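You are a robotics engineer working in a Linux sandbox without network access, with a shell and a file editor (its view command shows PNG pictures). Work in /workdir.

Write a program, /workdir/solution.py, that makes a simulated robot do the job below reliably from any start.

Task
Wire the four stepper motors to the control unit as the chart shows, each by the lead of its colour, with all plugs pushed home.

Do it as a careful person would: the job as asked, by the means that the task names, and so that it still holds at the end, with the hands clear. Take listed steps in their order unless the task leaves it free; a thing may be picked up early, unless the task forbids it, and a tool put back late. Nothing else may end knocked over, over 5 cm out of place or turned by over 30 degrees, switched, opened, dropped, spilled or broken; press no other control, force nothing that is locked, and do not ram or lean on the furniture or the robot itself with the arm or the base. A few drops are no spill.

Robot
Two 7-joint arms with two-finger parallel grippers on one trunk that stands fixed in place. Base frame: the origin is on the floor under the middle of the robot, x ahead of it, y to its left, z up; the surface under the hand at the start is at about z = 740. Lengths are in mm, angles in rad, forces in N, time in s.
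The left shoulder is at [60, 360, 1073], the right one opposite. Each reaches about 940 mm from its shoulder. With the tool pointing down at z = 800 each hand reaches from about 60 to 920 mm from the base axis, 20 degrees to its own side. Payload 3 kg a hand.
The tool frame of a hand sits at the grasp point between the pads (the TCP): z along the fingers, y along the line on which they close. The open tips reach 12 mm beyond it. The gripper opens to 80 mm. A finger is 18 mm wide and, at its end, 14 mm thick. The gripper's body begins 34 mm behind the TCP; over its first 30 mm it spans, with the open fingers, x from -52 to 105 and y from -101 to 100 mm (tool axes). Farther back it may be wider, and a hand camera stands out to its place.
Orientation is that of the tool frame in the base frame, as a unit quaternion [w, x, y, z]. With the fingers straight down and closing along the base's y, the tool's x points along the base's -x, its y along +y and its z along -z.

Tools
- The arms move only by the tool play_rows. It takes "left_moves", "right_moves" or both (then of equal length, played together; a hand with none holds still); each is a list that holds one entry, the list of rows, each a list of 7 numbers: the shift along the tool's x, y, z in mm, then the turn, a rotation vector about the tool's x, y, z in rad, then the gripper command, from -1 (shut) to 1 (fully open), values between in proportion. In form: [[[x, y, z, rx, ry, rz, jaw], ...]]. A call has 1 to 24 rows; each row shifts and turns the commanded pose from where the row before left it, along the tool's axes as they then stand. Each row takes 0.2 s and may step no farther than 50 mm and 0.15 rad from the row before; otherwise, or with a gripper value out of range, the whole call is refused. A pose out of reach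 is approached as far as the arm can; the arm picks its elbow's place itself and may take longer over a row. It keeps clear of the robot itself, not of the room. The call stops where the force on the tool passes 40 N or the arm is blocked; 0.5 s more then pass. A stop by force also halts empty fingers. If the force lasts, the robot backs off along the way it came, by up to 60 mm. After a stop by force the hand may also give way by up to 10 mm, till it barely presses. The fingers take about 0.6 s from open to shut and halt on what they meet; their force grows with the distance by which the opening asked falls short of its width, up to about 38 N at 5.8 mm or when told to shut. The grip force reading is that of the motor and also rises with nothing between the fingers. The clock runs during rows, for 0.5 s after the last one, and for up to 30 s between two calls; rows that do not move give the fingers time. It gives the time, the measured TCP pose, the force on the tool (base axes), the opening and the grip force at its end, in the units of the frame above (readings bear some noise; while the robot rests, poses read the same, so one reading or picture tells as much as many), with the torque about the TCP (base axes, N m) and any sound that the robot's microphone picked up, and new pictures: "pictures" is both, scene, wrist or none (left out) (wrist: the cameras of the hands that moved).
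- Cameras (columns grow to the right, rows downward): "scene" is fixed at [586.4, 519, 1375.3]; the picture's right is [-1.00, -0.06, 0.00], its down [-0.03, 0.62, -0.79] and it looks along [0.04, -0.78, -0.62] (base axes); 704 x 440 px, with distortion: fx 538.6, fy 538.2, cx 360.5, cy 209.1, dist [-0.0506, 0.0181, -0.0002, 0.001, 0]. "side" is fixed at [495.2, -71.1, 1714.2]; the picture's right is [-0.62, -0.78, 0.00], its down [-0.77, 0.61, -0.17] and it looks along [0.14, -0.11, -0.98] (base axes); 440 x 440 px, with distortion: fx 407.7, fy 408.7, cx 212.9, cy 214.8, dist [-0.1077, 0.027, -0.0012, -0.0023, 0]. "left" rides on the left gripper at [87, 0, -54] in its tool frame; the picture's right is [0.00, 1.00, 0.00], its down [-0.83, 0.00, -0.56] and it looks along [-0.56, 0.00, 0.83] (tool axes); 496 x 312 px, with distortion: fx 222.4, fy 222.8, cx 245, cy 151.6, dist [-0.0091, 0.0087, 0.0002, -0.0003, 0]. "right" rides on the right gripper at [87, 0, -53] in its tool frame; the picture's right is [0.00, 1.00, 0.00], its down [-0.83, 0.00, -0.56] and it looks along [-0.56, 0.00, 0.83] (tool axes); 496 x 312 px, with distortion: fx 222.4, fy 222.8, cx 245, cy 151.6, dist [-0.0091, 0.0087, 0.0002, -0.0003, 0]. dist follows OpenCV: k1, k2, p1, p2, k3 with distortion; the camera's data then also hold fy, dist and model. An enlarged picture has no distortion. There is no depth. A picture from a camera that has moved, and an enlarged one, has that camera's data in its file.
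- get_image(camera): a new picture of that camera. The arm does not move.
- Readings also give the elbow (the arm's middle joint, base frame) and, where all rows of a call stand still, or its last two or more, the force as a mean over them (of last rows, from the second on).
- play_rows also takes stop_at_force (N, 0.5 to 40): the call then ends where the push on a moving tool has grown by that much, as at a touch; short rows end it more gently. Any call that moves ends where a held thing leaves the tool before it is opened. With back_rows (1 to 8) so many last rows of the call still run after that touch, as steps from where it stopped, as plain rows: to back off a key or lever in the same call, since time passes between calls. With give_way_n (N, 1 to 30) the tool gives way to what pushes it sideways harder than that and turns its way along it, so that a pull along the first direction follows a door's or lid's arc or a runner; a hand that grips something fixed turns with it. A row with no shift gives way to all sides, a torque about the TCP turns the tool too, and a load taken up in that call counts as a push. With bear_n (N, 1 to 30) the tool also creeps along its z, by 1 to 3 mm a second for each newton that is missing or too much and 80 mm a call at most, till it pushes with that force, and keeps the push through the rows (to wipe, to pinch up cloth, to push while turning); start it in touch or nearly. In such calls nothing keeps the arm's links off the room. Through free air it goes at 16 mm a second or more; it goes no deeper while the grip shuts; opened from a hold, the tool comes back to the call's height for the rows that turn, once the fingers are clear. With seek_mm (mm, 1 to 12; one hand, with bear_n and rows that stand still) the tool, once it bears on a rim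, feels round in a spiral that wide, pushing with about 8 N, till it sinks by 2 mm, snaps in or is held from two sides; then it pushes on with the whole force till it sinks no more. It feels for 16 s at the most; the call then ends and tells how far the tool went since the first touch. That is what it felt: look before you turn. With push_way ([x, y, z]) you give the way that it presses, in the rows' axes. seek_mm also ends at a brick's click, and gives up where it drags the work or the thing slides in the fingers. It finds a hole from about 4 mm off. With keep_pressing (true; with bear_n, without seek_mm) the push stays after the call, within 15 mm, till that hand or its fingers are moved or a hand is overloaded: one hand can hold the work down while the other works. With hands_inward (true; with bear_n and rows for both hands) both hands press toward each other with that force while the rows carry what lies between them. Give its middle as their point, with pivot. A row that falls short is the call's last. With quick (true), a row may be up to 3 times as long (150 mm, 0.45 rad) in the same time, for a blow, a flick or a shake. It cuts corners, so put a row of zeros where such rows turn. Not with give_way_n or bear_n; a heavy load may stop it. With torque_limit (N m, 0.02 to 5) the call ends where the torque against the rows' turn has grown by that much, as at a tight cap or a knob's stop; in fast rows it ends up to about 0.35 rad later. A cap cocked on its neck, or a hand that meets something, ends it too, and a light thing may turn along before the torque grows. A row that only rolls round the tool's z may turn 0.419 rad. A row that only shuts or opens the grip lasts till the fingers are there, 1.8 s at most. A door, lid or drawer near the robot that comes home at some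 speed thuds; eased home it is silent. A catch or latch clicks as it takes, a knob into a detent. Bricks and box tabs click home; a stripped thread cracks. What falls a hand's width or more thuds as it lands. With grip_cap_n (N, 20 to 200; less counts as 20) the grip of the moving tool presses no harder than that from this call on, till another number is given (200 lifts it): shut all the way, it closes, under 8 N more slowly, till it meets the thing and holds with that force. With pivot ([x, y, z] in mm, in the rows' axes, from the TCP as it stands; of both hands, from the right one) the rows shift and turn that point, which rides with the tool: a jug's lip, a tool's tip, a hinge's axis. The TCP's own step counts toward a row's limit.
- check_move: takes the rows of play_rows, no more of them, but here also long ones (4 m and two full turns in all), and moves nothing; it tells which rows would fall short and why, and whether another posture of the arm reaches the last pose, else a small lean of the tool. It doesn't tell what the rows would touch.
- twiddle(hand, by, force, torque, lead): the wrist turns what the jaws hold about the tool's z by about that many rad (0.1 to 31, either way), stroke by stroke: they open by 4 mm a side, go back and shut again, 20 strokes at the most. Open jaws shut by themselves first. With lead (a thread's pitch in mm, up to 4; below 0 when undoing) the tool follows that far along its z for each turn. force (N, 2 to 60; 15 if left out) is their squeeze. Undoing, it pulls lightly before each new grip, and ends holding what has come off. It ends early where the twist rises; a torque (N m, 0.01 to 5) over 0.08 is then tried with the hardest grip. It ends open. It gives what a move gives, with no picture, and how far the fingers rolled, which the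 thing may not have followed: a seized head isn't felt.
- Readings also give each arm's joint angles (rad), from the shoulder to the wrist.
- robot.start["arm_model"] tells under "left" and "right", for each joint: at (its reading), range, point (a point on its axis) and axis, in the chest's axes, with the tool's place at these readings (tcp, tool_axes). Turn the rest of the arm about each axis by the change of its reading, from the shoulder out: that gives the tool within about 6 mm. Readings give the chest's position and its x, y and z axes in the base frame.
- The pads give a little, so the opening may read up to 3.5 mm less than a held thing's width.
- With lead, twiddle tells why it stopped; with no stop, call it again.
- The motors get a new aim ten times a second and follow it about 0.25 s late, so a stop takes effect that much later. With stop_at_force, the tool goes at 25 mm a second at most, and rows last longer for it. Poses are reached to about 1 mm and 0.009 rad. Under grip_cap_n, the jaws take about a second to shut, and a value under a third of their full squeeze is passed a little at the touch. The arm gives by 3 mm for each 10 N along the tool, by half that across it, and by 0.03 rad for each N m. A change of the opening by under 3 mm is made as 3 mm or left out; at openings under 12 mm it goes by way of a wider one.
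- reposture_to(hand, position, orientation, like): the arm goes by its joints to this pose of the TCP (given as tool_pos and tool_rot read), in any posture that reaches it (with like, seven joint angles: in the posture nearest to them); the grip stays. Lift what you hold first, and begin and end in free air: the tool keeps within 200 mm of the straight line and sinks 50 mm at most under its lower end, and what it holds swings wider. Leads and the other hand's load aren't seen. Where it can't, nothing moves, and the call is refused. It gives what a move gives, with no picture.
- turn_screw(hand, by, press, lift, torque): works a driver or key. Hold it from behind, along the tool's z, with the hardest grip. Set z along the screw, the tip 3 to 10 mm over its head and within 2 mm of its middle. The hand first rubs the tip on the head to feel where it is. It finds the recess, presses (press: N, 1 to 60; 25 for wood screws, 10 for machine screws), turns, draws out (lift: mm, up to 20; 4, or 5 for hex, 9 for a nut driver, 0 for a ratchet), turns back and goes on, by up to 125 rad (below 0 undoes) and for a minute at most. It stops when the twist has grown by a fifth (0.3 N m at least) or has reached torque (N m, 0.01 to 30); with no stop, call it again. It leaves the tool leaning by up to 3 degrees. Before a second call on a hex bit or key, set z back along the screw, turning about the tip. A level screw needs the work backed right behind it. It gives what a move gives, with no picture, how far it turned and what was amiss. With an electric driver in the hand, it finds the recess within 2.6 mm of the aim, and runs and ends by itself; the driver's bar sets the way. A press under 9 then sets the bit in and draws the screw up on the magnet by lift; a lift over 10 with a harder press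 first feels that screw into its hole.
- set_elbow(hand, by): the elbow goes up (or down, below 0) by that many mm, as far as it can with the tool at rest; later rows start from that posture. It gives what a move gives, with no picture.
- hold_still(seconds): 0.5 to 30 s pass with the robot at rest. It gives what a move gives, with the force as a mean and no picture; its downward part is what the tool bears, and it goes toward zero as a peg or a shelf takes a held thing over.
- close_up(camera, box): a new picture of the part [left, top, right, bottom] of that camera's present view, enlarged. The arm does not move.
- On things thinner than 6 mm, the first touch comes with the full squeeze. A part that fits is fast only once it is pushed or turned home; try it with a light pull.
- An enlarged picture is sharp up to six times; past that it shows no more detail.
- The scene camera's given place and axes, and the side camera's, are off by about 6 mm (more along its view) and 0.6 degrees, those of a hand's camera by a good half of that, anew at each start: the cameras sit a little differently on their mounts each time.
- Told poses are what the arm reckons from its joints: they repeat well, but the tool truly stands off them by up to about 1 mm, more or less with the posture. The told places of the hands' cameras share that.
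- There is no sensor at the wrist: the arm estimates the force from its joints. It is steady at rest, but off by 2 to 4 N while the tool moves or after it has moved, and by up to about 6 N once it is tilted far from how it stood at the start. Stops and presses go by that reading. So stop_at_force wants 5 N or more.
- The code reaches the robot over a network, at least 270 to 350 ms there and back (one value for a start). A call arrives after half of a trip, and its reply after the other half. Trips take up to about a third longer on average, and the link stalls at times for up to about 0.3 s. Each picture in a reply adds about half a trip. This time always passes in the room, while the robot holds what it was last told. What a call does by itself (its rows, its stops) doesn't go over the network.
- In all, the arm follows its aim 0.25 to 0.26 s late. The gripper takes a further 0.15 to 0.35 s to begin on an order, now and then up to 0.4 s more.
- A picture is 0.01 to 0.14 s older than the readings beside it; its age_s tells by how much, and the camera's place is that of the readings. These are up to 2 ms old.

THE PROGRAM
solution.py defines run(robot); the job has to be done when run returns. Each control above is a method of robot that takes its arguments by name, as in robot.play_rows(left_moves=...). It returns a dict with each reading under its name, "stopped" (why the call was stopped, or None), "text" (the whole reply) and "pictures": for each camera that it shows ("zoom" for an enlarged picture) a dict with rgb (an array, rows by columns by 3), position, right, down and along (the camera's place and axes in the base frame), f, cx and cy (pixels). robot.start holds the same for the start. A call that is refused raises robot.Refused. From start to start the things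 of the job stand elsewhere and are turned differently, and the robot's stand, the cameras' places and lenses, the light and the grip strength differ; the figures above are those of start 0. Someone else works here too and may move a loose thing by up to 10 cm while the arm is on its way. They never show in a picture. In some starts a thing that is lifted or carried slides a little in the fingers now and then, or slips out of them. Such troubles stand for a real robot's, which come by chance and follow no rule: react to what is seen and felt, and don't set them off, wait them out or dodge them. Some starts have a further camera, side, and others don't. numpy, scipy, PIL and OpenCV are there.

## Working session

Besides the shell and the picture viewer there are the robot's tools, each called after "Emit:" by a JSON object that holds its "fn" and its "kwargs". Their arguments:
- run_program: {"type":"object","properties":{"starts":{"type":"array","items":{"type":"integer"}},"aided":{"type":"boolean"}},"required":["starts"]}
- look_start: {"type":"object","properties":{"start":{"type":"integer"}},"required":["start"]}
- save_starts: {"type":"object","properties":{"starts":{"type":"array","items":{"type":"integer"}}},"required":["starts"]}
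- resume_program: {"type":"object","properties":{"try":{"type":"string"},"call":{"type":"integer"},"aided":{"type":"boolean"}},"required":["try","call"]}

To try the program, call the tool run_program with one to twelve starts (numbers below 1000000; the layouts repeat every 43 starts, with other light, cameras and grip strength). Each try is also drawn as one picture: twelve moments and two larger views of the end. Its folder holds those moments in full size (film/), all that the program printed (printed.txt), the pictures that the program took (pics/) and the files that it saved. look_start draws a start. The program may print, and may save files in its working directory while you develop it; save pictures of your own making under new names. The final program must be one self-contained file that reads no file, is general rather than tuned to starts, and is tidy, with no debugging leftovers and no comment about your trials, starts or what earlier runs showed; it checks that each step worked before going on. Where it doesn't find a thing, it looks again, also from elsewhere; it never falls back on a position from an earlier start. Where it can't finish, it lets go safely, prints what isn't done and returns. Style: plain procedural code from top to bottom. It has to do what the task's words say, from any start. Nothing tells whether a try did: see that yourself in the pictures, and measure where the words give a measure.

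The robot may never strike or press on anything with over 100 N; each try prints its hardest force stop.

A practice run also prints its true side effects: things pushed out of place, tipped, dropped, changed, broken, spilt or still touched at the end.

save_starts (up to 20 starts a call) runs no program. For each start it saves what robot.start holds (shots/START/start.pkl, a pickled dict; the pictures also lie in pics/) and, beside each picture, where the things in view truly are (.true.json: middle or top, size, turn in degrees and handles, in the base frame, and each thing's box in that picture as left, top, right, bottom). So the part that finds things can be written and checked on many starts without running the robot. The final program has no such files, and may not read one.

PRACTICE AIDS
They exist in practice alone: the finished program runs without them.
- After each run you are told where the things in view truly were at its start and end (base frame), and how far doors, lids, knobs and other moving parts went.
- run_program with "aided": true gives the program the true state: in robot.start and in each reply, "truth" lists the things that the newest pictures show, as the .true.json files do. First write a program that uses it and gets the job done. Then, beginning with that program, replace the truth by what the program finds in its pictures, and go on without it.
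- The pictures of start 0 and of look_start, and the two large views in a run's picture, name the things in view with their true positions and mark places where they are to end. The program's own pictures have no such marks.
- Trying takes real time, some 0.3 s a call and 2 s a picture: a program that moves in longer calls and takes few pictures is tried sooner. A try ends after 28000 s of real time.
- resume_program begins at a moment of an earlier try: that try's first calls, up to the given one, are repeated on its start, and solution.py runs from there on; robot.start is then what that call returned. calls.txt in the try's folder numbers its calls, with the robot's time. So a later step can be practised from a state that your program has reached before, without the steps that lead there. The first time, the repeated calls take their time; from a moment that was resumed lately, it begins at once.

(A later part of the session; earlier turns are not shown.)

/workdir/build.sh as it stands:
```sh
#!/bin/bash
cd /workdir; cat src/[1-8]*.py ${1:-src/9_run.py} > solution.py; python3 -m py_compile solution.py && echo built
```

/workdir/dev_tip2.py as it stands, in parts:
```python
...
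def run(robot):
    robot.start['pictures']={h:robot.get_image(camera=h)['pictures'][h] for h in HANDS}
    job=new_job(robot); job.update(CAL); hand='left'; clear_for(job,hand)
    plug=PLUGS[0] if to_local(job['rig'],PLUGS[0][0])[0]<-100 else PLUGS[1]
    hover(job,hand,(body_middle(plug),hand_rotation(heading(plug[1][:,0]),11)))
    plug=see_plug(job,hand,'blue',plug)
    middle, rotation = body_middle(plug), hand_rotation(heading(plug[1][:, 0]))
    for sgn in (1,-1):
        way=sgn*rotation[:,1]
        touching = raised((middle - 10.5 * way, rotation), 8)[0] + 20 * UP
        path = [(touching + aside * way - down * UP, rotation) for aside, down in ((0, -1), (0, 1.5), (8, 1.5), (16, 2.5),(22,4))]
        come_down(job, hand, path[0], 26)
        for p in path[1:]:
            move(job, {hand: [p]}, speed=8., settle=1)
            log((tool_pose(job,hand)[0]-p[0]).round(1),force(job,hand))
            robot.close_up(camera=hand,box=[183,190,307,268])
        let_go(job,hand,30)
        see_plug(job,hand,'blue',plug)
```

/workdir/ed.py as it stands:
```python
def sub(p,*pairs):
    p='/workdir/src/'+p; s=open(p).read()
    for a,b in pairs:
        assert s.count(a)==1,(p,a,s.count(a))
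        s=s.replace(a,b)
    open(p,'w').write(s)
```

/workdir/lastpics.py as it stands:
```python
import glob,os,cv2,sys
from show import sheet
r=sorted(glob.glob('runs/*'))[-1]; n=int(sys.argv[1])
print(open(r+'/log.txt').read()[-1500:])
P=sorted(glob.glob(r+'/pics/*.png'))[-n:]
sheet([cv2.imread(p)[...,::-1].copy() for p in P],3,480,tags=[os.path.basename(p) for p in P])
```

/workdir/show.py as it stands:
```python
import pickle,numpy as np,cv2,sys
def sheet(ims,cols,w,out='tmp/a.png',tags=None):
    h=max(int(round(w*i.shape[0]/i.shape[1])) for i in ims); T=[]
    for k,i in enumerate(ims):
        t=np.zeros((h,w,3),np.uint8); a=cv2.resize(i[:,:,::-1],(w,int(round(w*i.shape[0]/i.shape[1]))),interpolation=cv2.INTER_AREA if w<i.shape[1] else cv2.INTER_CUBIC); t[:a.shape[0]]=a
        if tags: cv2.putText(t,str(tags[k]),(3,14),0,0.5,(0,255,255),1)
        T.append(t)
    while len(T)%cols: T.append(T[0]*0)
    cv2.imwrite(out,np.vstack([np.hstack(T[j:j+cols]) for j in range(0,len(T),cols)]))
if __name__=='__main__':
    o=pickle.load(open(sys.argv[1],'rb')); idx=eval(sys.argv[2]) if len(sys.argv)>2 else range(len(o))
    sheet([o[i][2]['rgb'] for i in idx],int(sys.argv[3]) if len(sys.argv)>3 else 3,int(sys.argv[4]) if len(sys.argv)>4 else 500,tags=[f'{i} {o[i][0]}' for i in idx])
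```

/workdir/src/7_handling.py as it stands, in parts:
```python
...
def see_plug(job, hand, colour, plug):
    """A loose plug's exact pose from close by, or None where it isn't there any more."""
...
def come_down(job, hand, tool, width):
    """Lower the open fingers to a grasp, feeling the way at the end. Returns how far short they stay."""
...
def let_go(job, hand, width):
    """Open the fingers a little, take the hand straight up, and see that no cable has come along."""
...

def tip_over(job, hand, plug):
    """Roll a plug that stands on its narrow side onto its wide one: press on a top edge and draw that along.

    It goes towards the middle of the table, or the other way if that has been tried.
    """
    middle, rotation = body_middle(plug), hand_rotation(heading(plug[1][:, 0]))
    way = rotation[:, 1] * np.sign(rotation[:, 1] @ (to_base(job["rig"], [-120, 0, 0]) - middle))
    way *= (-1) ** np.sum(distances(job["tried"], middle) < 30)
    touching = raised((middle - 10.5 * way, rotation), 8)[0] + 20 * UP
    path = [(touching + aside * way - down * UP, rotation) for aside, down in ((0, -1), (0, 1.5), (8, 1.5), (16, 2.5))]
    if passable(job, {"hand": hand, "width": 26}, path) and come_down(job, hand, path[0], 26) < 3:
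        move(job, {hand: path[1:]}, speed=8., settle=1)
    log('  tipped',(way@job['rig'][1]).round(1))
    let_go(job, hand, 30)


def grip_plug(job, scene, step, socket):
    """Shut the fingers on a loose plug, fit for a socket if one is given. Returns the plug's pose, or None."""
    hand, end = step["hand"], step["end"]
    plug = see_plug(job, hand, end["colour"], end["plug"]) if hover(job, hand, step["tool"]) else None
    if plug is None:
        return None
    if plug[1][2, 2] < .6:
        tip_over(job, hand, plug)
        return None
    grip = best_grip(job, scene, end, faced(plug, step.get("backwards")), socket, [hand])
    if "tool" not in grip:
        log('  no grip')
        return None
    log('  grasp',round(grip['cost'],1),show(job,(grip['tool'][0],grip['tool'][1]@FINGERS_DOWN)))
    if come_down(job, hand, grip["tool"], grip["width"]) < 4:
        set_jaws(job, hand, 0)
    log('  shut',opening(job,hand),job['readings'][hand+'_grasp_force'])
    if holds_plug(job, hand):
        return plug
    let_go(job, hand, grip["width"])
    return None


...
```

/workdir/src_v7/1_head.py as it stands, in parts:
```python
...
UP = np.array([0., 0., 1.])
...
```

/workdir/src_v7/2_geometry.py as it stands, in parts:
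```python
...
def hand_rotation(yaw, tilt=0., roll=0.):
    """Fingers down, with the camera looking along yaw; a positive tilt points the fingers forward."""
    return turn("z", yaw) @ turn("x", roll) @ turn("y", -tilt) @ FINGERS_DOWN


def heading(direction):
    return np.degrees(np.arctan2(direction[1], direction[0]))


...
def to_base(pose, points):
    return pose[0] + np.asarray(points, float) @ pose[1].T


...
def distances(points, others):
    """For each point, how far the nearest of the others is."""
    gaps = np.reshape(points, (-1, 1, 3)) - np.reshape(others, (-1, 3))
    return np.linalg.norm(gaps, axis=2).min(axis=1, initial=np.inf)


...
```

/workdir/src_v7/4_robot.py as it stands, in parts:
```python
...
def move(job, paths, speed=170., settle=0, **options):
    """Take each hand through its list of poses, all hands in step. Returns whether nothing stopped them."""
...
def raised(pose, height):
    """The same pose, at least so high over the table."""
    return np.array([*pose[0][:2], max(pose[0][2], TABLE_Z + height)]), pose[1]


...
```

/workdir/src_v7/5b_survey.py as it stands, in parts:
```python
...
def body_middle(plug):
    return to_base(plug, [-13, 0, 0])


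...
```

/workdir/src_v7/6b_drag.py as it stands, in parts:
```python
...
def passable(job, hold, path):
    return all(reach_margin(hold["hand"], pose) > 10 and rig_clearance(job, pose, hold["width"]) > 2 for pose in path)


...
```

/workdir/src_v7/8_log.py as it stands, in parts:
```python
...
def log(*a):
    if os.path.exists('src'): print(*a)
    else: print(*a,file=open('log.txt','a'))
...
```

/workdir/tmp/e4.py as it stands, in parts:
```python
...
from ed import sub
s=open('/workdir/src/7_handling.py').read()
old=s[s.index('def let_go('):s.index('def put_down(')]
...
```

View /workdir/tmp/a.png

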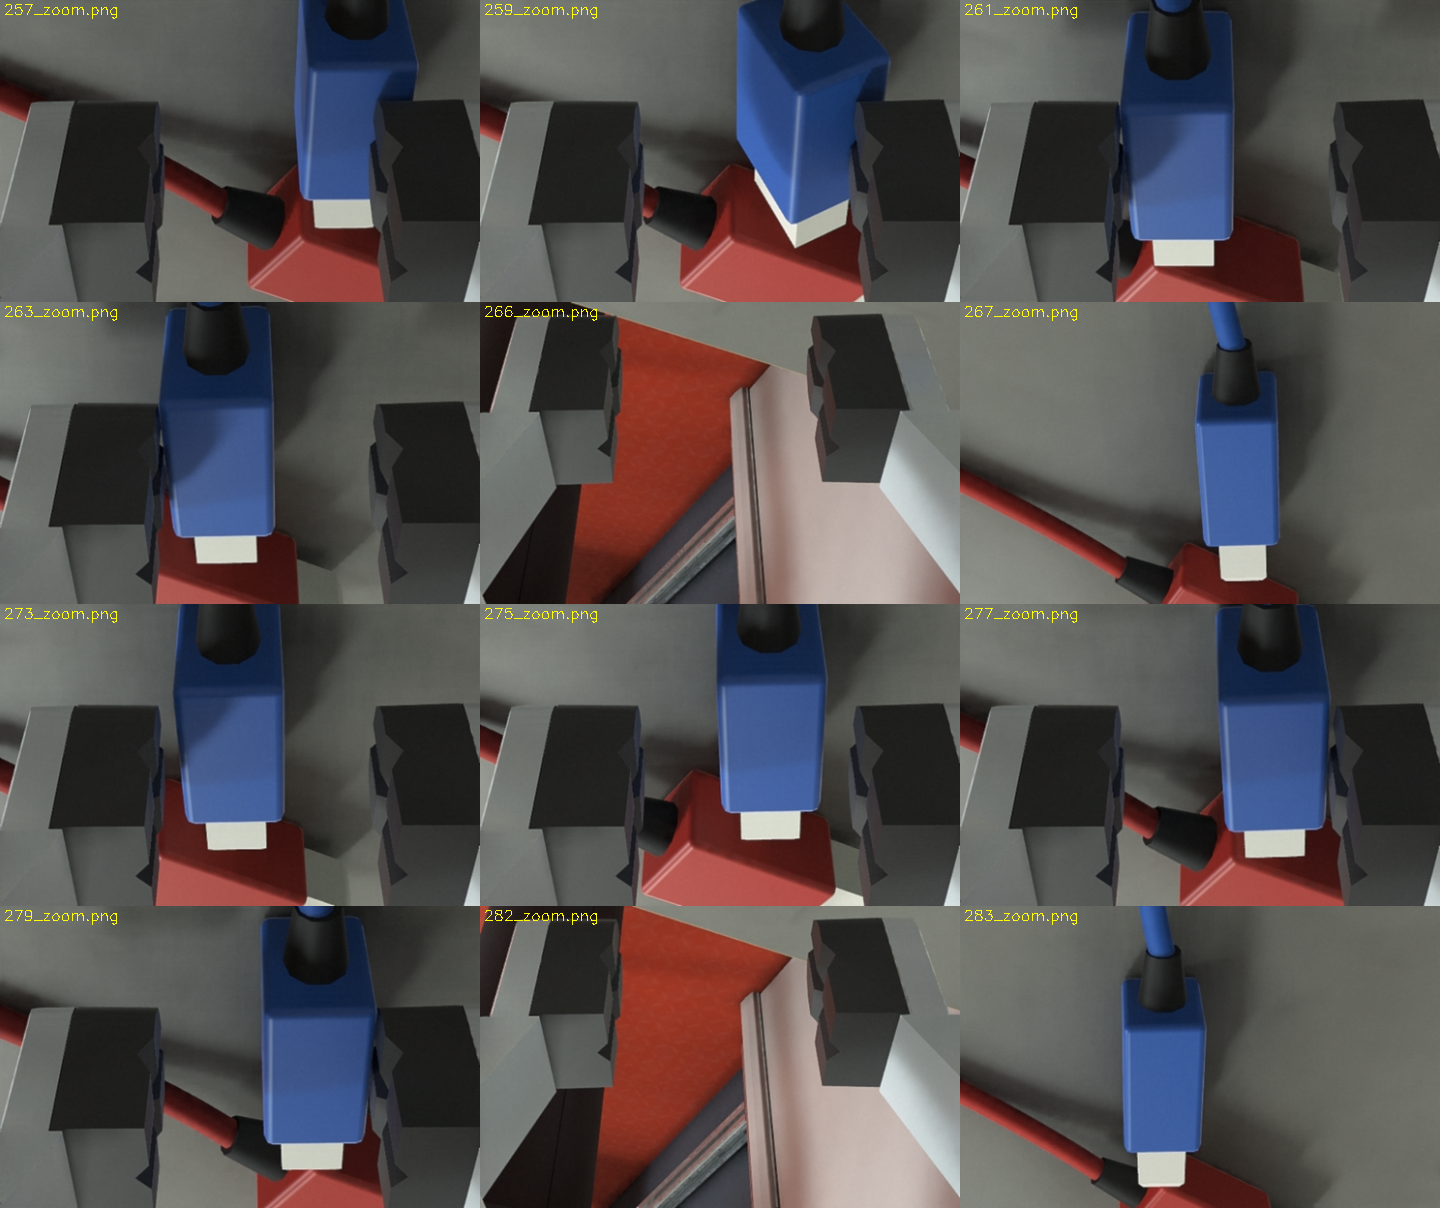

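```bash
cd /workdir && python3 - <<'E'
s=open('dev_tip2.py').read()
s=s.replace('middle - 10.5 * way','middle - 4 * way').replace('((0, -1), (0, 1.5), (8, 1.5), (16, 2.5),(22,4))','((0, -1), (0, 1.5), (8, 1.5), (12,2), (16, 2),(26,2))').replace('path[0], 26)','path[0], 13)').replace('for sgn in (1,-1)','for sgn in (SGN,)').replace('let_go(job,hand,30)','let_go(job,hand,13)').replace("        see_plug(job,hand,'blue',plug)\n","        see_plug(job,hand,'blue',(plug[0]+14*way,plug[1]))\n")
open('dev_tip2.py','w').write('SGN=1\n'+s)
E
./build.sh dev_tip2.py
```

```text
built
```

Emit:
{"fn": "resume_program", "kwargs": {"try": "039_start224", "call": 207}}

```text
start 224: the program ran to its end; ended at 440 s after 24 calls; force stops 0; side effects: none; picture: runs/042_start224/film.png
truly, at the start (base frame, mm): red lead middle [661.0, 168.0, 742.0]; red plug middle [588.0, 74.0, 746.0], turned 150.0 degrees; red plug middle [630.0, 56.0, 746.0], turned 155.0 degrees; green lead middle [735.0, -248.0, 742.0]; green plug middle [683.0, -141.0, 746.0], turned 15.0 degrees; green plug middle [728.0, -130.0, 746.0], turned 15.0 degrees; blue lead middle [752.0, 191.0, 742.0]; blue plug middle [725.0, 89.0, 746.0], turned 180.0 degrees; blue plug middle [753.0, 65.0, 746.0], turned 173.0 degrees; yellow lead middle [646.0, -137.0, 742.0]; yellow plug middle [628.0, -24.0, 746.0], turned 5.0 degrees; yellow plug middle [674.0, -20.0, 746.0], turned 5.0 degrees; levelling nut middle [641.0, 298.0, 747.0], turned 0.0 degrees; levelling nut middle [713.0, 310.0, 747.0], turned 0.0 degrees; levelling nut middle [641.0, 373.0, 747.0], turned 0.0 degrees; levelling nut middle [713.0, 385.0, 747.0], turned 0.0 degrees
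truly, at the end (base frame, mm): red lead middle [648.0, 180.0, 751.0]; red plug middle [587.0, 68.0, 746.0], turned 174.0 degrees; red plug middle [772.0, 120.0, 780.0], turned -90.0 degrees; green lead middle [675.0, -130.0, 761.0]; green plug middle [772.0, -8.0, 780.0], turned -90.0 degrees; green plug middle [772.0, -250.0, 780.0], turned -90.0 degrees; blue lead middle [744.0, 145.0, 772.0]; blue plug middle [627.0, 74.0, 746.0], turned -61.0 degrees; blue plug middle [740.0, 57.0, 746.0], turned -13.0 degrees; yellow lead middle [627.0, -167.0, 751.0]; yellow plug middle [629.0, -26.0, 746.0], turned -7.0 degrees; yellow plug middle [772.0, -180.0, 780.0], turned -90.0 degrees; levelling nut middle [641.0, 298.0, 747.0], turned 0.0 degrees; levelling nut middle [713.0, 310.0, 747.0], turned 0.0 degrees; linear bearing middle [789.0, 315.0, 751.0], turned -90.0 degrees; levelling nut middle [641.0, 373.0, 747.0], turned 0.0 degrees
```

```bash
cd /workdir && python3 lastpics.py 8
```

```text
  see ['0.52 0.42', '1.00 1.00'] (-173 114 7|-154 -0 90)
  down [-0.1  0.2  0.3] [-0.2 -0.5 -0.5] 
[ 0.9 -0.8  1.5] [ 0.2 -0.6  3.7]
[ 0.6 -0.8  1.4] [ 2.4 -0.5  3.8]
[-1.   0.4 -0.2] [-0.4 -0.5  5.6]
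[ 0.1 -0.3  0.4] [-2.1 -1.6  5.6]
[-0.2  1.1 -1. ] [-1.7  3.   3.7]
  see ['0.52 0.71', '1.00 1.00'] (-167 100 5|-152 -1 180)
```

View /workdir/tmp/a.png

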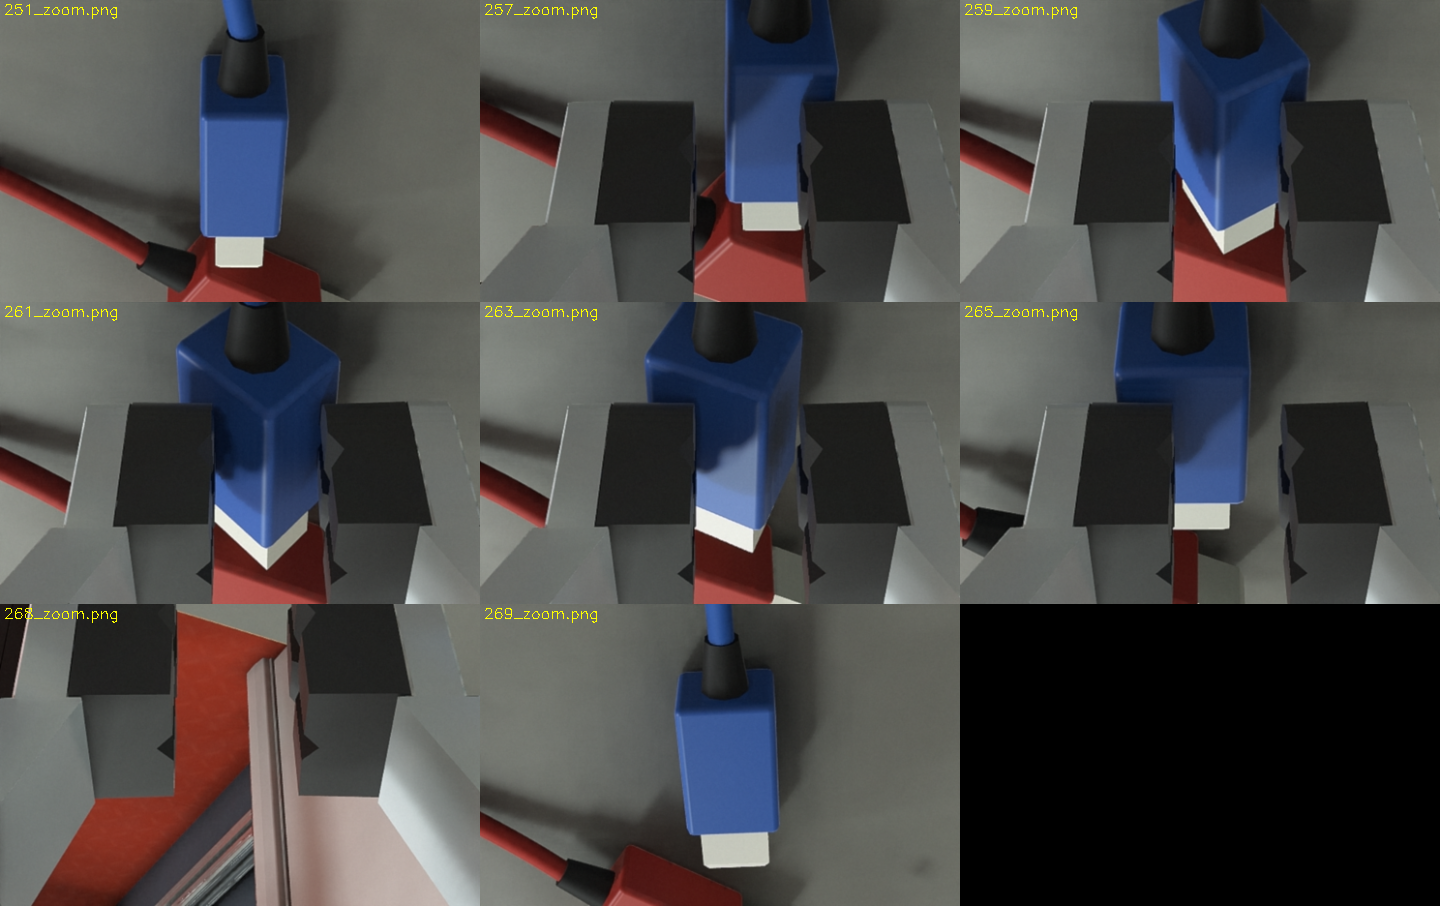

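```bash
cd /workdir && python3 - <<'E'
from ed import sub
s=open('src/7_handling.py').read()
old=s[s.index('def tip_over'):s.index('def grip_plug')]
new='''def tip_over(job, hand, plug):
    """Roll a plug from its narrow side onto its wide one: one finger draws a top edge along, the other follows up.

    It goes towards the middle of the table, or the other way if that has been tried.
    """
    middle, rotation = body_middle(plug), hand_rotation(heading(plug[1][:, 0]))
    way = rotation[:, 1] * np.sign(rotation[:, 1] @ (to_base(job["rig"], [-120, 0, 0]) - middle))
    way *= (-1) ** np.sum(distances(job["tried"], middle) < 30)
    touching = raised((middle - 4 * way, rotation), 8)[0] + 20 * UP
    path = [(touching + aside * way - down * UP, rotation) for aside, down in ((0, -1), (0, 1.5), (12, 2), (26, 2))]
    if passable(job, {"hand": hand, "width": 13}, path) and come_down(job, hand, path[0], 13) < 3:
        move(job, {hand: path[1:]}, speed=8., settle=1)
    log('  tipped',(way@job['rig'][1]).round(1))
    let_go(job, hand, 13)


'''
sub('7_handling.py',(old,new))
E
./build.sh
```

```text
built
```

Emit:
{"fn": "run_program", "kwargs": {"starts": [226,227,228,229,230,231,232,233,234,235,236,237]}}

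```text
start 226: the program ran to its end; ended at 755 s after 392 calls; force stops 0; side effects: none; picture: runs/043_start226/film.png
truly, at the start (base frame, mm): red lead middle [636.0, 119.0, 742.0]; red plug middle [615.0, 8.0, 746.0], turned 176.0 degrees; red plug middle [660.0, 5.0, 746.0], turned 176.0 degrees; green lead middle [728.0, -270.0, 742.0]; green plug middle [702.0, -155.0, 746.0], turned 2.0 degrees; green plug middle [748.0, -154.0, 746.0], turned 2.0 degrees; blue lead middle [731.0, 37.0, 742.0]; blue plug middle [700.0, -77.0, 746.0], turned 176.0 degrees; blue plug middle [746.0, -80.0, 746.0], turned 176.0 degrees; yellow lead middle [601.0, -258.0, 742.0]; yellow plug middle [615.0, -141.0, 746.0], turned -18.0 degrees; yellow plug middle [658.0, -155.0, 746.0], turned -18.0 degrees; levelling nut middle [641.0, 198.0, 747.0], turned 0.0 degrees; levelling nut middle [713.0, 210.0, 747.0], turned 0.0 degrees; levelling nut middle [641.0, 273.0, 747.0], turned 0.0 degrees; levelling nut middle [713.0, 285.0, 747.0], turned 0.0 degrees
truly, at the end (base frame, mm): red lead middle [661.0, -21.0, 758.0]; red plug middle [772.0, -64.0, 780.0], turned -90.0 degrees; red plug middle [772.0, 20.0, 780.0], turned -90.0 degrees; green lead middle [674.0, -229.0, 761.0]; green plug middle [772.0, -109.0, 780.0], turned -87.0 degrees; green plug middle [772.0, -350.0, 780.0], turned -91.0 degrees; blue lead middle [674.0, -31.0, 764.0]; blue plug middle [772.0, -152.0, 780.0], turned -91.0 degrees; blue plug middle [772.0, 90.0, 780.0], turned -89.0 degrees; yellow lead middle [659.0, -243.0, 759.0]; yellow plug middle [772.0, -196.0, 780.0], turned -90.0 degrees; yellow plug middle [772.0, -280.0, 780.0], turned -90.0 degrees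; levelling nut middle [641.0, 273.0, 747.0], turned 0.0 degrees; levelling nut middle [713.0, 285.0, 747.0], turned 0.0 degrees; levelling nut middle [641.0, 198.0, 747.0], turned -1.0 degrees; heated bed middle [755.0, 450.0, 759.0], turned -90.0 degrees
All four motors are wired, with all plugs pushed home.

start 227: the program ran to its end; ended at 896 s after 471 calls; force stops 0; side effects: hb nut4 tipped; hb nut4 was pushed out of place; picture: runs/043_start227/film.png
truly, at the start (base frame, mm): red lead middle [634.0, 235.0, 742.0]; red plug middle [608.0, 120.0, 746.0], turned 178.0 degrees; red plug middle [654.0, 118.0, 746.0], turned 178.0 degrees; green lead middle [683.0, -195.0, 742.0]; green plug middle [696.0, -77.0, 746.0], turned -17.0 degrees; green plug middle [740.0, -91.0, 746.0], turned -17.0 degrees; blue lead middle [753.0, 145.0, 742.0]; blue plug middle [705.0, 45.0, 746.0], turned 153.0 degrees; blue plug middle [746.0, 24.0, 746.0], turned 153.0 degrees; yellow lead middle [565.0, -200.0, 742.0]; yellow plug middle [588.0, -84.0, 746.0], turned -22.0 degrees; yellow plug middle [630.0, -102.0, 746.0], turned -22.0 degrees; levelling nut middle [641.0, 298.0, 747.0], turned 0.0 degrees; levelling nut middle [713.0, 310.0, 747.0], turned 0.0 degrees; levelling nut middle [641.0, 373.0, 747.0], turned 0.0 degrees; levelling nut middle [713.0, 385.0, 747.0], turned 0.0 degrees
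truly, at the end (base frame, mm): red lead middle [659.0, 84.0, 759.0]; red plug middle [772.0, 36.0, 780.0], turned -90.0 degrees; red plug middle [772.0, 120.0, 780.0], turned -90.0 degrees; green lead middle [674.0, -128.0, 764.0]; green plug middle [772.0, -8.0, 780.0], turned -89.0 degrees; green plug middle [772.0, -249.0, 780.0], turned -92.0 degrees; blue lead middle [675.0, 64.0, 766.0]; blue plug middle [772.0, -52.0, 780.0], turned -90.0 degrees; blue plug middle [772.0, 190.0, 780.0], turned -90.0 degrees; yellow lead middle [659.0, -143.0, 760.0]; yellow plug middle [772.0, -96.0, 780.0], turned -90.0 degrees; yellow plug middle [772.0, -180.0, 780.0], turned -90.0 degrees; levelling nut middle [641.0, 373.0, 747.0], turned 0.0 degrees; levelling nut middle [628.0, 288.0, 757.0], turned 8.0 degrees; levelling nut middle [713.0, 385.0, 747.0], turned 0.0 degrees; levelling nut middle [713.0, 310.0, 747.0], turned 0.0 degrees
All four motors are wired, with all plugs pushed home.

start 228: the program ran to its end; ended at 695 s after 367 calls; force stops 0; side effects: none; picture: runs/043_start228/film.png
truly, at the start (base frame, mm): red lead middle [629.0, 124.0, 742.0]; red plug middle [618.0, 7.0, 746.0], turned -174.0 degrees; red plug middle [663.0, 12.0, 746.0], turned -174.0 degrees; green lead middle [703.0, -177.0, 743.0]; green plug middle [707.0, -61.0, 746.0], turned -14.0 degrees; green plug middle [753.0, -69.0, 746.0], turned -12.0 degrees; blue lead middle [712.0, 139.0, 742.0]; blue plug middle [709.0, 21.0, 746.0], turned -170.0 degrees; blue plug middle [754.0, 29.0, 746.0], turned -170.0 degrees; yellow lead middle [649.0, -233.0, 743.0]; yellow plug middle [599.0, -121.0, 746.0], turned 17.0 degrees; yellow plug middle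 [639.0, -124.0, 746.0], turned 22.0 degrees; levelling nut middle [641.0, 298.0, 747.0], turned 0.0 degrees; levelling nut middle [641.0, 373.0, 747.0], turned 0.0 degrees; levelling nut middle [713.0, 310.0, 747.0], turned 0.0 degrees
truly, at the end (base frame, mm): red lead middle [659.0, 84.0, 759.0]; red plug middle [772.0, 36.0, 780.0], turned -90.0 degrees; red plug middle [772.0, 120.0, 780.0], turned -90.0 degrees; green lead middle [677.0, -137.0, 761.0]; green plug middle [772.0, -8.0, 780.0], turned -89.0 degrees; green plug middle [772.0, -250.0, 780.0], turned -91.0 degrees; blue lead middle [675.0, 69.0, 762.0]; blue plug middle [772.0, -52.0, 780.0], turned -91.0 degrees; blue plug middle [772.0, 190.0, 780.0], turned -90.0 degrees; yellow lead middle [659.0, -145.0, 760.0]; yellow plug middle [772.0, -96.0, 780.0], turned -90.0 degrees; yellow plug middle [772.0, -180.0, 780.0], turned -90.0 degrees; levelling nut middle [641.0, 373.0, 747.0], turned 0.0 degrees; levelling nut middle [641.0, 298.0, 747.0], turned 0.0 degrees; levelling nut middle [713.0, 385.0, 747.0], turned 0.0 degrees; levelling nut middle [713.0, 310.0, 747.0], turned 0.0 degrees
All four motors are wired, with all plugs pushed home.

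start 229: the program ran to its end; ended at 1034 s after 520 calls; force stops 0; side effects: hb nut2 tipped; hb nut2 was pushed out of place; picture: runs/043_start229/film.png
truly, at the start (base frame, mm): red lead middle [670.0, 254.0, 742.0]; red plug middle [671.0, 136.0, 746.0], turned -168.0 degrees; red plug middle [716.0, 145.0, 746.0], turned -168.0 degrees; green lead middle [721.0, -238.0, 742.0]; green plug middle [717.0, -137.0, 746.0], turned -19.0 degrees; green plug middle [743.0, -112.0, 746.0], turned 0.0 degrees; blue lead middle [729.0, 140.0, 744.0]; blue plug middle [677.0, 36.0, 746.0], turned 164.0 degrees; blue plug middle [721.0, 24.0, 746.0], turned 164.0 degrees; yellow lead middle [671.0, -205.0, 744.0]; yellow plug middle [603.0, -107.0, 746.0], turned 24.0 degrees; yellow plug middle [646.0, -92.0, 746.0], turned 26.0 degrees; levelling nut middle [641.0, 298.0, 747.0], turned 0.0 degrees; levelling nut middle [713.0, 310.0, 747.0], turned 0.0 degrees; levelling nut middle [641.0, 373.0, 747.0], turned 0.0 degrees; levelling nut middle [713.0, 385.0, 747.0], turned 0.0 degrees
truly, at the end (base frame, mm): red lead middle [659.0, 81.0, 760.0]; red plug middle [772.0, 36.0, 780.0], turned -89.0 degrees; red plug middle [772.0, 120.0, 780.0], turned -90.0 degrees; green lead middle [675.0, -128.0, 762.0]; green plug middle [772.0, -8.0, 780.0], turned -89.0 degrees; green plug middle [772.0, -250.0, 780.0], turned -91.0 degrees; blue lead middle [676.0, 76.0, 759.0]; blue plug middle [772.0, -52.0, 780.0], turned -91.0 degrees; blue plug middle [772.0, 190.0, 780.0], turned -89.0 degrees; yellow lead middle [659.0, -144.0, 759.0]; yellow plug middle [772.0, -96.0, 780.0], turned -90.0 degrees; yellow plug middle [772.0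, -180.0, 780.0], turned -90.0 degrees; levelling nut middle [641.0, 373.0, 747.0], turned 0.0 degrees; levelling nut middle [653.0, 274.0, 747.0], turned -3.0 degrees; levelling nut middle [713.0, 385.0, 747.0], turned 0.0 degrees; levelling nut middle [710.0, 301.0, 756.0], turned -14.0 degrees
All four motors are wired, with all plugs pushed home.

start 230: the program ran to its end; ended at 882 s after 472 calls; force stops 0; side effects: none; picture: runs/043_start230/film.png
truly, at the start (base frame, mm): red lead middle [609.0, 191.0, 742.0]; red plug middle [587.0, 76.0, 746.0], turned -179.0 degrees; red plug middle [633.0, 76.0, 746.0], turned -179.0 degrees; green lead middle [744.0, -201.0, 742.0]; green plug middle [710.0, -87.0, 746.0], turned 7.0 degrees; green plug middle [756.0, -85.0, 746.0], turned 4.0 degrees; blue lead middle [740.0, 105.0, 742.0]; blue plug middle [708.0, -8.0, 746.0], turned 175.0 degrees; blue plug middle [753.0, -12.0, 746.0], turned 175.0 degrees; yellow lead middle [671.0, -191.0, 742.0]; yellow plug middle [612.0, -89.0, 746.0], turned 20.0 degrees; yellow plug middle [655.0, -73.0, 746.0], turned 19.0 degrees; levelling nut middle [641.0, 298.0, 747.0], turned 0.0 degrees; levelling nut middle [641.0, 373.0, 747.0], turned 0.0 degrees; levelling nut middle [713.0, 310.0, 747.0], turned 0.0 degrees; levelling nut middle [713.0, 385.0, 747.0], turned 0.0 degrees
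truly, at the end (base frame, mm): red lead middle [659.0, 84.0, 759.0]; red plug middle [772.0, 36.0, 780.0], turned -89.0 degrees; red plug middle [772.0, 120.0, 780.0], turned -90.0 degrees; green lead middle [673.0, -129.0, 766.0]; green plug middle [772.0, -8.0, 780.0], turned -89.0 degrees; green plug middle [772.0, -250.0, 780.0], turned -91.0 degrees; blue lead middle [674.0, 69.0, 762.0]; blue plug middle [772.0, -52.0, 780.0], turned -92.0 degrees; blue plug middle [772.0, 190.0, 781.0], turned -90.0 degrees; yellow lead middle [659.0, -143.0, 760.0]; yellow plug middle [772.0, -96.0, 781.0], turned -90.0 degrees; yellow plug middle [772.0, -180.0, 780.0], turned -89.0 degrees; levelling nut middle [641.0, 373.0, 747.0], turned 0.0 degrees; levelling nut middle [641.0, 298.0, 747.0], turned 0.0 degrees; levelling nut middle [713.0, 385.0, 747.0], turned 0.0 degrees; levelling nut middle [713.0, 310.0, 747.0], turned 0.0 degrees
All four motors are wired, with all plugs pushed home.

start 231: the program ran to its end; ended at 676 s after 367 calls; force stops 0; side effects: none; picture: runs/043_start231/film.png
truly, at the start (base frame, mm): red lead middle [571.0, 170.0, 742.0]; red plug middle [604.0, 57.0, 746.0], turned -153.0 degrees; red plug middle [645.0, 78.0, 746.0], turned -153.0 degrees; green lead middle [721.0, -251.0, 742.0]; green plug middle [704.0, -134.0, 746.0], turned -2.0 degrees; green plug middle [750.0, -136.0, 746.0], turned -3.0 degrees; blue lead middle [682.0, 49.0, 742.0]; blue plug middle [645.0, -66.0, 746.0], turned -178.0 degrees; blue plug middle [691.0, -65.0, 746.0], turned -178.0 degrees; yellow lead middle [610.0, -320.0, 742.0]; yellow plug middle [611.0, -202.0, 746.0], turned -12.0 degrees; yellow plug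 middle [656.0, -211.0, 746.0], turned -12.0 degrees; levelling nut middle [641.0, 248.0, 747.0], turned 0.0 degrees; levelling nut middle [713.0, 260.0, 747.0], turned 0.0 degrees; levelling nut middle [641.0, 323.0, 747.0], turned 0.0 degrees; levelling nut middle [713.0, 335.0, 747.0], turned 0.0 degrees
truly, at the end (base frame, mm): red lead middle [660.0, 36.0, 759.0]; red plug middle [772.0, -14.0, 780.0], turned -89.0 degrees; red plug middle [772.0, 70.0, 780.0], turned -91.0 degrees; green lead middle [675.0, -178.0, 762.0]; green plug middle [772.0, -58.0, 780.0], turned -90.0 degrees; green plug middle [772.0, -300.0, 780.0], turned -91.0 degrees; blue lead middle [676.0, 22.0, 761.0]; blue plug middle [772.0, -102.0, 780.0], turned -90.0 degrees; blue plug middle [772.0, 140.0, 780.0], turned -89.0 degrees; yellow lead middle [659.0, -195.0, 759.0]; yellow plug middle [772.0, -146.0, 780.0], turned -90.0 degrees; yellow plug middle [772.0, -230.0, 780.0], turned -90.0 degrees; levelling nut middle [641.0, 323.0, 747.0], turned 0.0 degrees; levelling nut middle [641.0, 248.0, 747.0], turned 0.0 degrees; levelling nut middle [713.0, 335.0, 747.0], turned 0.0 degrees; levelling nut middle [713.0, 260.0, 747.0], turned 0.0 degrees
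All four motors are wired, with all plugs pushed home.

start 232: the program ran to its end; ended at 716 s after 377 calls; force stops 0; side effects: none; picture: runs/043_start232/film.png
truly, at the start (base frame, mm): red lead middle [589.0, 140.0, 742.0]; red plug middle [616.0, 25.0, 746.0], turned -156.0 degrees; red plug middle [658.0, 44.0, 746.0], turned -156.0 degrees; green lead middle [739.0, -296.0, 742.0]; green plug middle [706.0, -183.0, 746.0], turned 5.0 degrees; green plug middle [751.0, -178.0, 746.0], turned 5.0 degrees; blue lead middle [670.0, 93.0, 742.0]; blue plug middle [696.0, -25.0, 746.0], turned -146.0 degrees; blue plug middle [734.0, 0.0, 746.0], turned -146.0 degrees; yellow lead middle [667.0, -223.0, 742.0]; yellow plug middle [652.0, -109.0, 746.0], turned 2.0 degrees; yellow plug middle [698.0, -107.0, 746.0], turned 2.0 degrees; levelling nut middle [641.0, 248.0, 747.0], turned 0.0 degrees; levelling nut middle [713.0, 260.0, 747.0], turned 0.0 degrees; levelling nut middle [641.0, 323.0, 747.0], turned 0.0 degrees; linear bearing middle [789.0, 265.0, 751.0], turned -90.0 degrees
truly, at the end (base frame, mm): red lead middle [660.0, 37.0, 759.0]; red plug middle [772.0, -14.0, 780.0], turned -90.0 degrees; red plug middle [772.0, 70.0, 780.0], turned -91.0 degrees; green lead middle [673.0, -179.0, 766.0]; green plug middle [772.0, -58.0, 780.0], turned -89.0 degrees; green plug middle [772.0, -300.0, 780.0], turned -90.0 degrees; blue lead middle [676.0, 25.0, 762.0]; blue plug middle [772.0, -102.0, 780.0], turned -90.0 degrees; blue plug middle [772.0, 140.0, 780.0], turned -90.0 degrees; yellow lead middle [659.0, -185.0, 760.0]; yellow plug middle [772.0, -146.0, 780.0], turned -90.0 degrees; yellow plug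 middle [772.0, -230.0, 780.0], turned -90.0 degrees; levelling nut middle [641.0, 323.0, 747.0], turned 0.0 degrees; levelling nut middle [641.0, 248.0, 747.0], turned 0.0 degrees; levelling nut middle [713.0, 335.0, 747.0], turned 0.0 degrees; levelling nut middle [713.0, 260.0, 747.0], turned 0.0 degrees
All four motors are wired, with all plugs pushed home.

start 233: the program ran to its end; ended at 996 s after 507 calls; force stops 0; side effects: none; picture: runs/043_start233/film.png
truly, at the start (base frame, mm): red lead middle [666.0, 147.0, 742.0]; red plug middle [609.0, 44.0, 746.0], turned 162.0 degrees; red plug middle [653.0, 30.0, 746.0], turned 162.0 degrees; green lead middle [720.0, -247.0, 743.0]; green plug middle [686.0, -134.0, 746.0], turned 5.0 degrees; green plug middle [732.0, -129.0, 747.0], turned 6.0 degrees; blue lead middle [765.0, 182.0, 763.0]; blue plug middle [703.0, 92.0, 747.0], turned 154.0 degrees; blue plug middle [744.0, 72.0, 746.0], turned 154.0 degrees; yellow lead middle [734.0, -150.0, 742.0]; yellow plug middle [702.0, -36.0, 746.0], turned 4.0 degrees; yellow plug middle [748.0, -33.0, 746.0], turned 4.0 degrees; levelling nut middle [641.0, 298.0, 747.0], turned 0.0 degrees; levelling nut middle [641.0, 373.0, 747.0], turned 0.0 degrees; levelling nut middle [713.0, 310.0, 747.0], turned 0.0 degrees; levelling nut middle [713.0, 385.0, 747.0], turned 0.0 degrees
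truly, at the end (base frame, mm): red lead middle [666.0, 105.0, 763.0]; red plug middle [772.0, 36.0, 780.0], turned -90.0 degrees; red plug middle [772.0, 120.0, 780.0], turned -91.0 degrees; green lead middle [674.0, -128.0, 764.0]; green plug middle [772.0, -8.0, 780.0], turned -90.0 degrees; green plug middle [772.0, -250.0, 780.0], turned -90.0 degrees; blue lead middle [677.0, 64.0, 765.0]; blue plug middle [772.0, -52.0, 780.0], turned -90.0 degrees; blue plug middle [772.0, 190.0, 780.0], turned -89.0 degrees; yellow lead middle [659.0, -141.0, 759.0]; yellow plug middle [772.0, -96.0, 780.0], turned -90.0 degrees; yellow plug middle [772.0, -180.0, 780.0], turned -90.0 degrees; levelling nut middle [641.0, 373.0, 747.0], turned 0.0 degrees; levelling nut middle [641.0, 298.0, 747.0], turned 0.0 degrees; levelling nut middle [713.0, 385.0, 747.0], turned 0.0 degrees; levelling nut middle [713.0, 310.0, 747.0], turned 0.0 degrees
All four motors are wired, with all plugs pushed home.

start 234: the program ran to its end; ended at 657 s after 366 calls; force stops 0; side effects: none; picture: runs/043_start234/film.png
truly, at the start (base frame, mm): red lead middle [615.0, 116.0, 742.0]; red plug middle [614.0, -1.0, 746.0], turned -169.0 degrees; red plug middle [659.0, 7.0, 746.0], turned -169.0 degrees; green lead middle [749.0, -256.0, 742.0]; green plug middle [697.0, -152.0, 746.0], turned 19.0 degrees; green plug middle [740.0, -137.0, 746.0], turned 19.0 degrees; blue lead middle [728.0, 178.0, 742.0]; blue plug middle [675.0, 73.0, 746.0], turned 165.0 degrees; blue plug middle [719.0, 61.0, 746.0], turned 165.0 degrees; yellow lead middle [546.0, -225.0, 741.0]; yellow plug middle [585.0, -114.0, 746.0], turned -31.0 degrees; yellow plug middle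 [624.0, -138.0, 746.0], turned -31.0 degrees; levelling nut middle [641.0, 298.0, 747.0], turned 0.0 degrees; levelling nut middle [713.0, 310.0, 747.0], turned 0.0 degrees; levelling nut middle [641.0, 373.0, 747.0], turned 0.0 degrees; levelling nut middle [713.0, 385.0, 747.0], turned 0.0 degrees
truly, at the end (base frame, mm): red lead middle [659.0, 85.0, 759.0]; red plug middle [772.0, 35.0, 780.0], turned -89.0 degrees; red plug middle [772.0, 120.0, 780.0], turned -90.0 degrees; green lead middle [674.0, -126.0, 766.0]; green plug middle [772.0, -8.0, 780.0], turned -90.0 degrees; green plug middle [772.0, -250.0, 780.0], turned -91.0 degrees; blue lead middle [674.0, 68.0, 761.0]; blue plug middle [772.0, -52.0, 780.0], turned -91.0 degrees; blue plug middle [772.0, 189.0, 780.0], turned -89.0 degrees; yellow lead middle [660.0, -148.0, 761.0]; yellow plug middle [772.0, -96.0, 780.0], turned -89.0 degrees; yellow plug middle [772.0, -180.0, 780.0], turned -90.0 degrees; levelling nut middle [641.0, 373.0, 747.0], turned 0.0 degrees; levelling nut middle [641.0, 298.0, 747.0], turned 0.0 degrees; levelling nut middle [713.0, 385.0, 747.0], turned 0.0 degrees; levelling nut middle [713.0, 310.0, 747.0], turned 0.0 degrees
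All four motors are wired, with all plugs pushed home.

start 235: the program ran to its end; ended at 848 s after 438 calls; force stops 0; side effects: none; picture: runs/043_start235/film.png
truly, at the start (base frame, mm): red lead middle [603.0, 127.0, 742.0]; red plug middle [607.0, 9.0, 746.0], turned -166.0 degrees; red plug middle [652.0, 20.0, 746.0], turned -166.0 degrees; green lead middle [729.0, -176.0, 742.0]; green plug middle [705.0, -61.0, 746.0], turned 1.0 degrees; green plug middle [751.0, -60.0, 746.0], turned 1.0 degrees; blue lead middle [732.0, 127.0, 742.0]; blue plug middle [697.0, 15.0, 746.0], turned 174.0 degrees; blue plug middle [743.0, 10.0, 746.0], turned 174.0 degrees; yellow lead middle [628.0, -210.0, 742.0]; yellow plug middle [615.0, -93.0, 746.0], turned -5.0 degrees; yellow plug middle [661.0, -97.0, 746.0], turned -5.0 degrees; levelling nut middle [641.0, 298.0, 747.0], turned 0.0 degrees; levelling nut middle [713.0, 310.0, 747.0], turned 0.0 degrees; levelling nut middle [641.0, 373.0, 747.0], turned 0.0 degrees; levelling nut middle [713.0, 385.0, 747.0], turned 0.0 degrees
truly, at the end (base frame, mm): red lead middle [659.0, 83.0, 760.0]; red plug middle [772.0, 36.0, 780.0], turned -89.0 degrees; red plug middle [772.0, 120.0, 780.0], turned -91.0 degrees; green lead middle [674.0, -128.0, 761.0]; green plug middle [772.0, -8.0, 781.0], turned -89.0 degrees; green plug middle [772.0, -250.0, 780.0], turned -91.0 degrees; blue lead middle [676.0, 70.0, 764.0]; blue plug middle [772.0, -52.0, 780.0], turned -91.0 degrees; blue plug middle [772.0, 190.0, 780.0], turned -90.0 degrees; yellow lead middle [659.0, -144.0, 760.0]; yellow plug middle [772.0, -96.0, 780.0], turned -90.0 degrees; yellow plug middle [772.0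, -180.0, 780.0], turned -90.0 degrees; levelling nut middle [641.0, 373.0, 747.0], turned 0.0 degrees; levelling nut middle [641.0, 298.0, 747.0], turned 0.0 degrees; levelling nut middle [713.0, 385.0, 747.0], turned 0.0 degrees; levelling nut middle [713.0, 310.0, 747.0], turned 0.0 degrees
All four motors are wired, with all plugs pushed home.

start 236: the program ran to its end; ended at 739 s after 392 calls; force stops 0; side effects: none; picture: runs/043_start236/film.png
truly, at the start (base frame, mm): red lead middle [602.0, 169.0, 742.0]; red plug middle [611.0, 51.0, 746.0], turned -164.0 degrees; red plug middle [655.0, 64.0, 746.0], turned -164.0 degrees; green lead middle [712.0, -236.0, 742.0]; green plug middle [704.0, -118.0, 746.0], turned -7.0 degrees; green plug middle [750.0, -124.0, 746.0], turned -7.0 degrees; blue lead middle [727.0, 114.0, 742.0]; blue plug middle [692.0, 1.0, 746.0], turned 174.0 degrees; blue plug middle [737.0, -4.0, 746.0], turned 174.0 degrees; yellow lead middle [615.0, -189.0, 742.0]; yellow plug middle [611.0, -71.0, 746.0], turned -9.0 degrees; yellow plug middle [656.0, -78.0, 746.0], turned -9.0 degrees; levelling nut middle [641.0, 298.0, 747.0], turned 0.0 degrees; levelling nut middle [713.0, 310.0, 747.0], turned 0.0 degrees; levelling nut middle [641.0, 373.0, 747.0], turned 0.0 degrees; levelling nut middle [713.0, 385.0, 747.0], turned 0.0 degrees
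truly, at the end (base frame, mm): red lead middle [659.0, 84.0, 759.0]; red plug middle [772.0, 36.0, 780.0], turned -89.0 degrees; red plug middle [772.0, 120.0, 780.0], turned -90.0 degrees; green lead middle [673.0, -128.0, 765.0]; green plug middle [772.0, -8.0, 780.0], turned -89.0 degrees; green plug middle [772.0, -250.0, 780.0], turned -91.0 degrees; blue lead middle [675.0, 69.0, 761.0]; blue plug middle [772.0, -52.0, 780.0], turned -91.0 degrees; blue plug middle [772.0, 190.0, 780.0], turned -90.0 degrees; yellow lead middle [659.0, -143.0, 759.0]; yellow plug middle [772.0, -96.0, 780.0], turned -90.0 degrees; yellow plug middle [772.0, -180.0, 780.0], turned -90.0 degrees; levelling nut middle [641.0, 373.0, 747.0], turned 0.0 degrees; levelling nut middle [641.0, 298.0, 747.0], turned 0.0 degrees; levelling nut middle [713.0, 385.0, 747.0], turned 0.0 degrees; levelling nut middle [713.0, 310.0, 747.0], turned 0.0 degrees
All four motors are wired, with all plugs pushed home.

start 237: the program ran to its end; ended at 827 s after 431 calls; force stops 1, the hardest at 40 N; side effects: none; picture: runs/043_start237/film.png
truly, at the start (base frame, mm): red lead middle [619.0, 210.0, 747.0]; red plug middle [586.0, 95.0, 746.0], turned 172.0 degrees; red plug middle [629.0, 95.0, 746.0], turned 172.0 degrees; green lead middle [754.0, -255.0, 742.0]; green plug middle [699.0, -157.0, 746.0], turned 29.0 degrees; green plug middle [739.0, -135.0, 746.0], turned 29.0 degrees; blue lead middle [685.0, 119.0, 742.0]; blue plug middle [656.0, 9.0, 746.0], turned 178.0 degrees; blue plug middle [688.0, -1.0, 746.0], turned 173.0 degrees; yellow lead middle [638.0, -191.0, 742.0]; yellow plug middle [585.0, -85.0, 746.0], turned 15.0 degrees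; yellow plug middle [630.0, -73.0, 746.0], turned 15.0 degrees; levelling nut middle [641.0, 298.0, 747.0], turned 0.0 degrees; levelling nut middle [713.0, 310.0, 747.0], turned 0.0 degrees; levelling nut middle [641.0, 373.0, 747.0], turned 0.0 degrees; levelling nut middle [713.0, 385.0, 747.0], turned 0.0 degrees
truly, at the end (base frame, mm): red lead middle [661.0, 89.0, 758.0]; red plug middle [772.0, 36.0, 780.0], turned -90.0 degrees; red plug middle [772.0, 120.0, 780.0], turned -90.0 degrees; green lead middle [676.0, -124.0, 762.0]; green plug middle [772.0, -8.0, 780.0], turned -89.0 degrees; green plug middle [772.0, -250.0, 780.0], turned -90.0 degrees; blue lead middle [675.0, 70.0, 760.0]; blue plug middle [772.0, -52.0, 780.0], turned -91.0 degrees; blue plug middle [772.0, 190.0, 780.0], turned -90.0 degrees; yellow lead middle [659.0, -141.0, 759.0]; yellow plug middle [772.0, -96.0, 780.0], turned -90.0 degrees; yellow plug middle [772.0, -180.0, 780.0], turned -90.0 degrees; levelling nut middle [641.0, 373.0, 747.0], turned 0.0 degrees; levelling nut middle [641.0, 298.0, 747.0], turned -1.0 degrees; levelling nut middle [713.0, 385.0, 747.0], turned 0.0 degrees; levelling nut middle [713.0, 310.0, 747.0], turned 0.0 degrees
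All four motors are wired, with all plugs pushed home.
```

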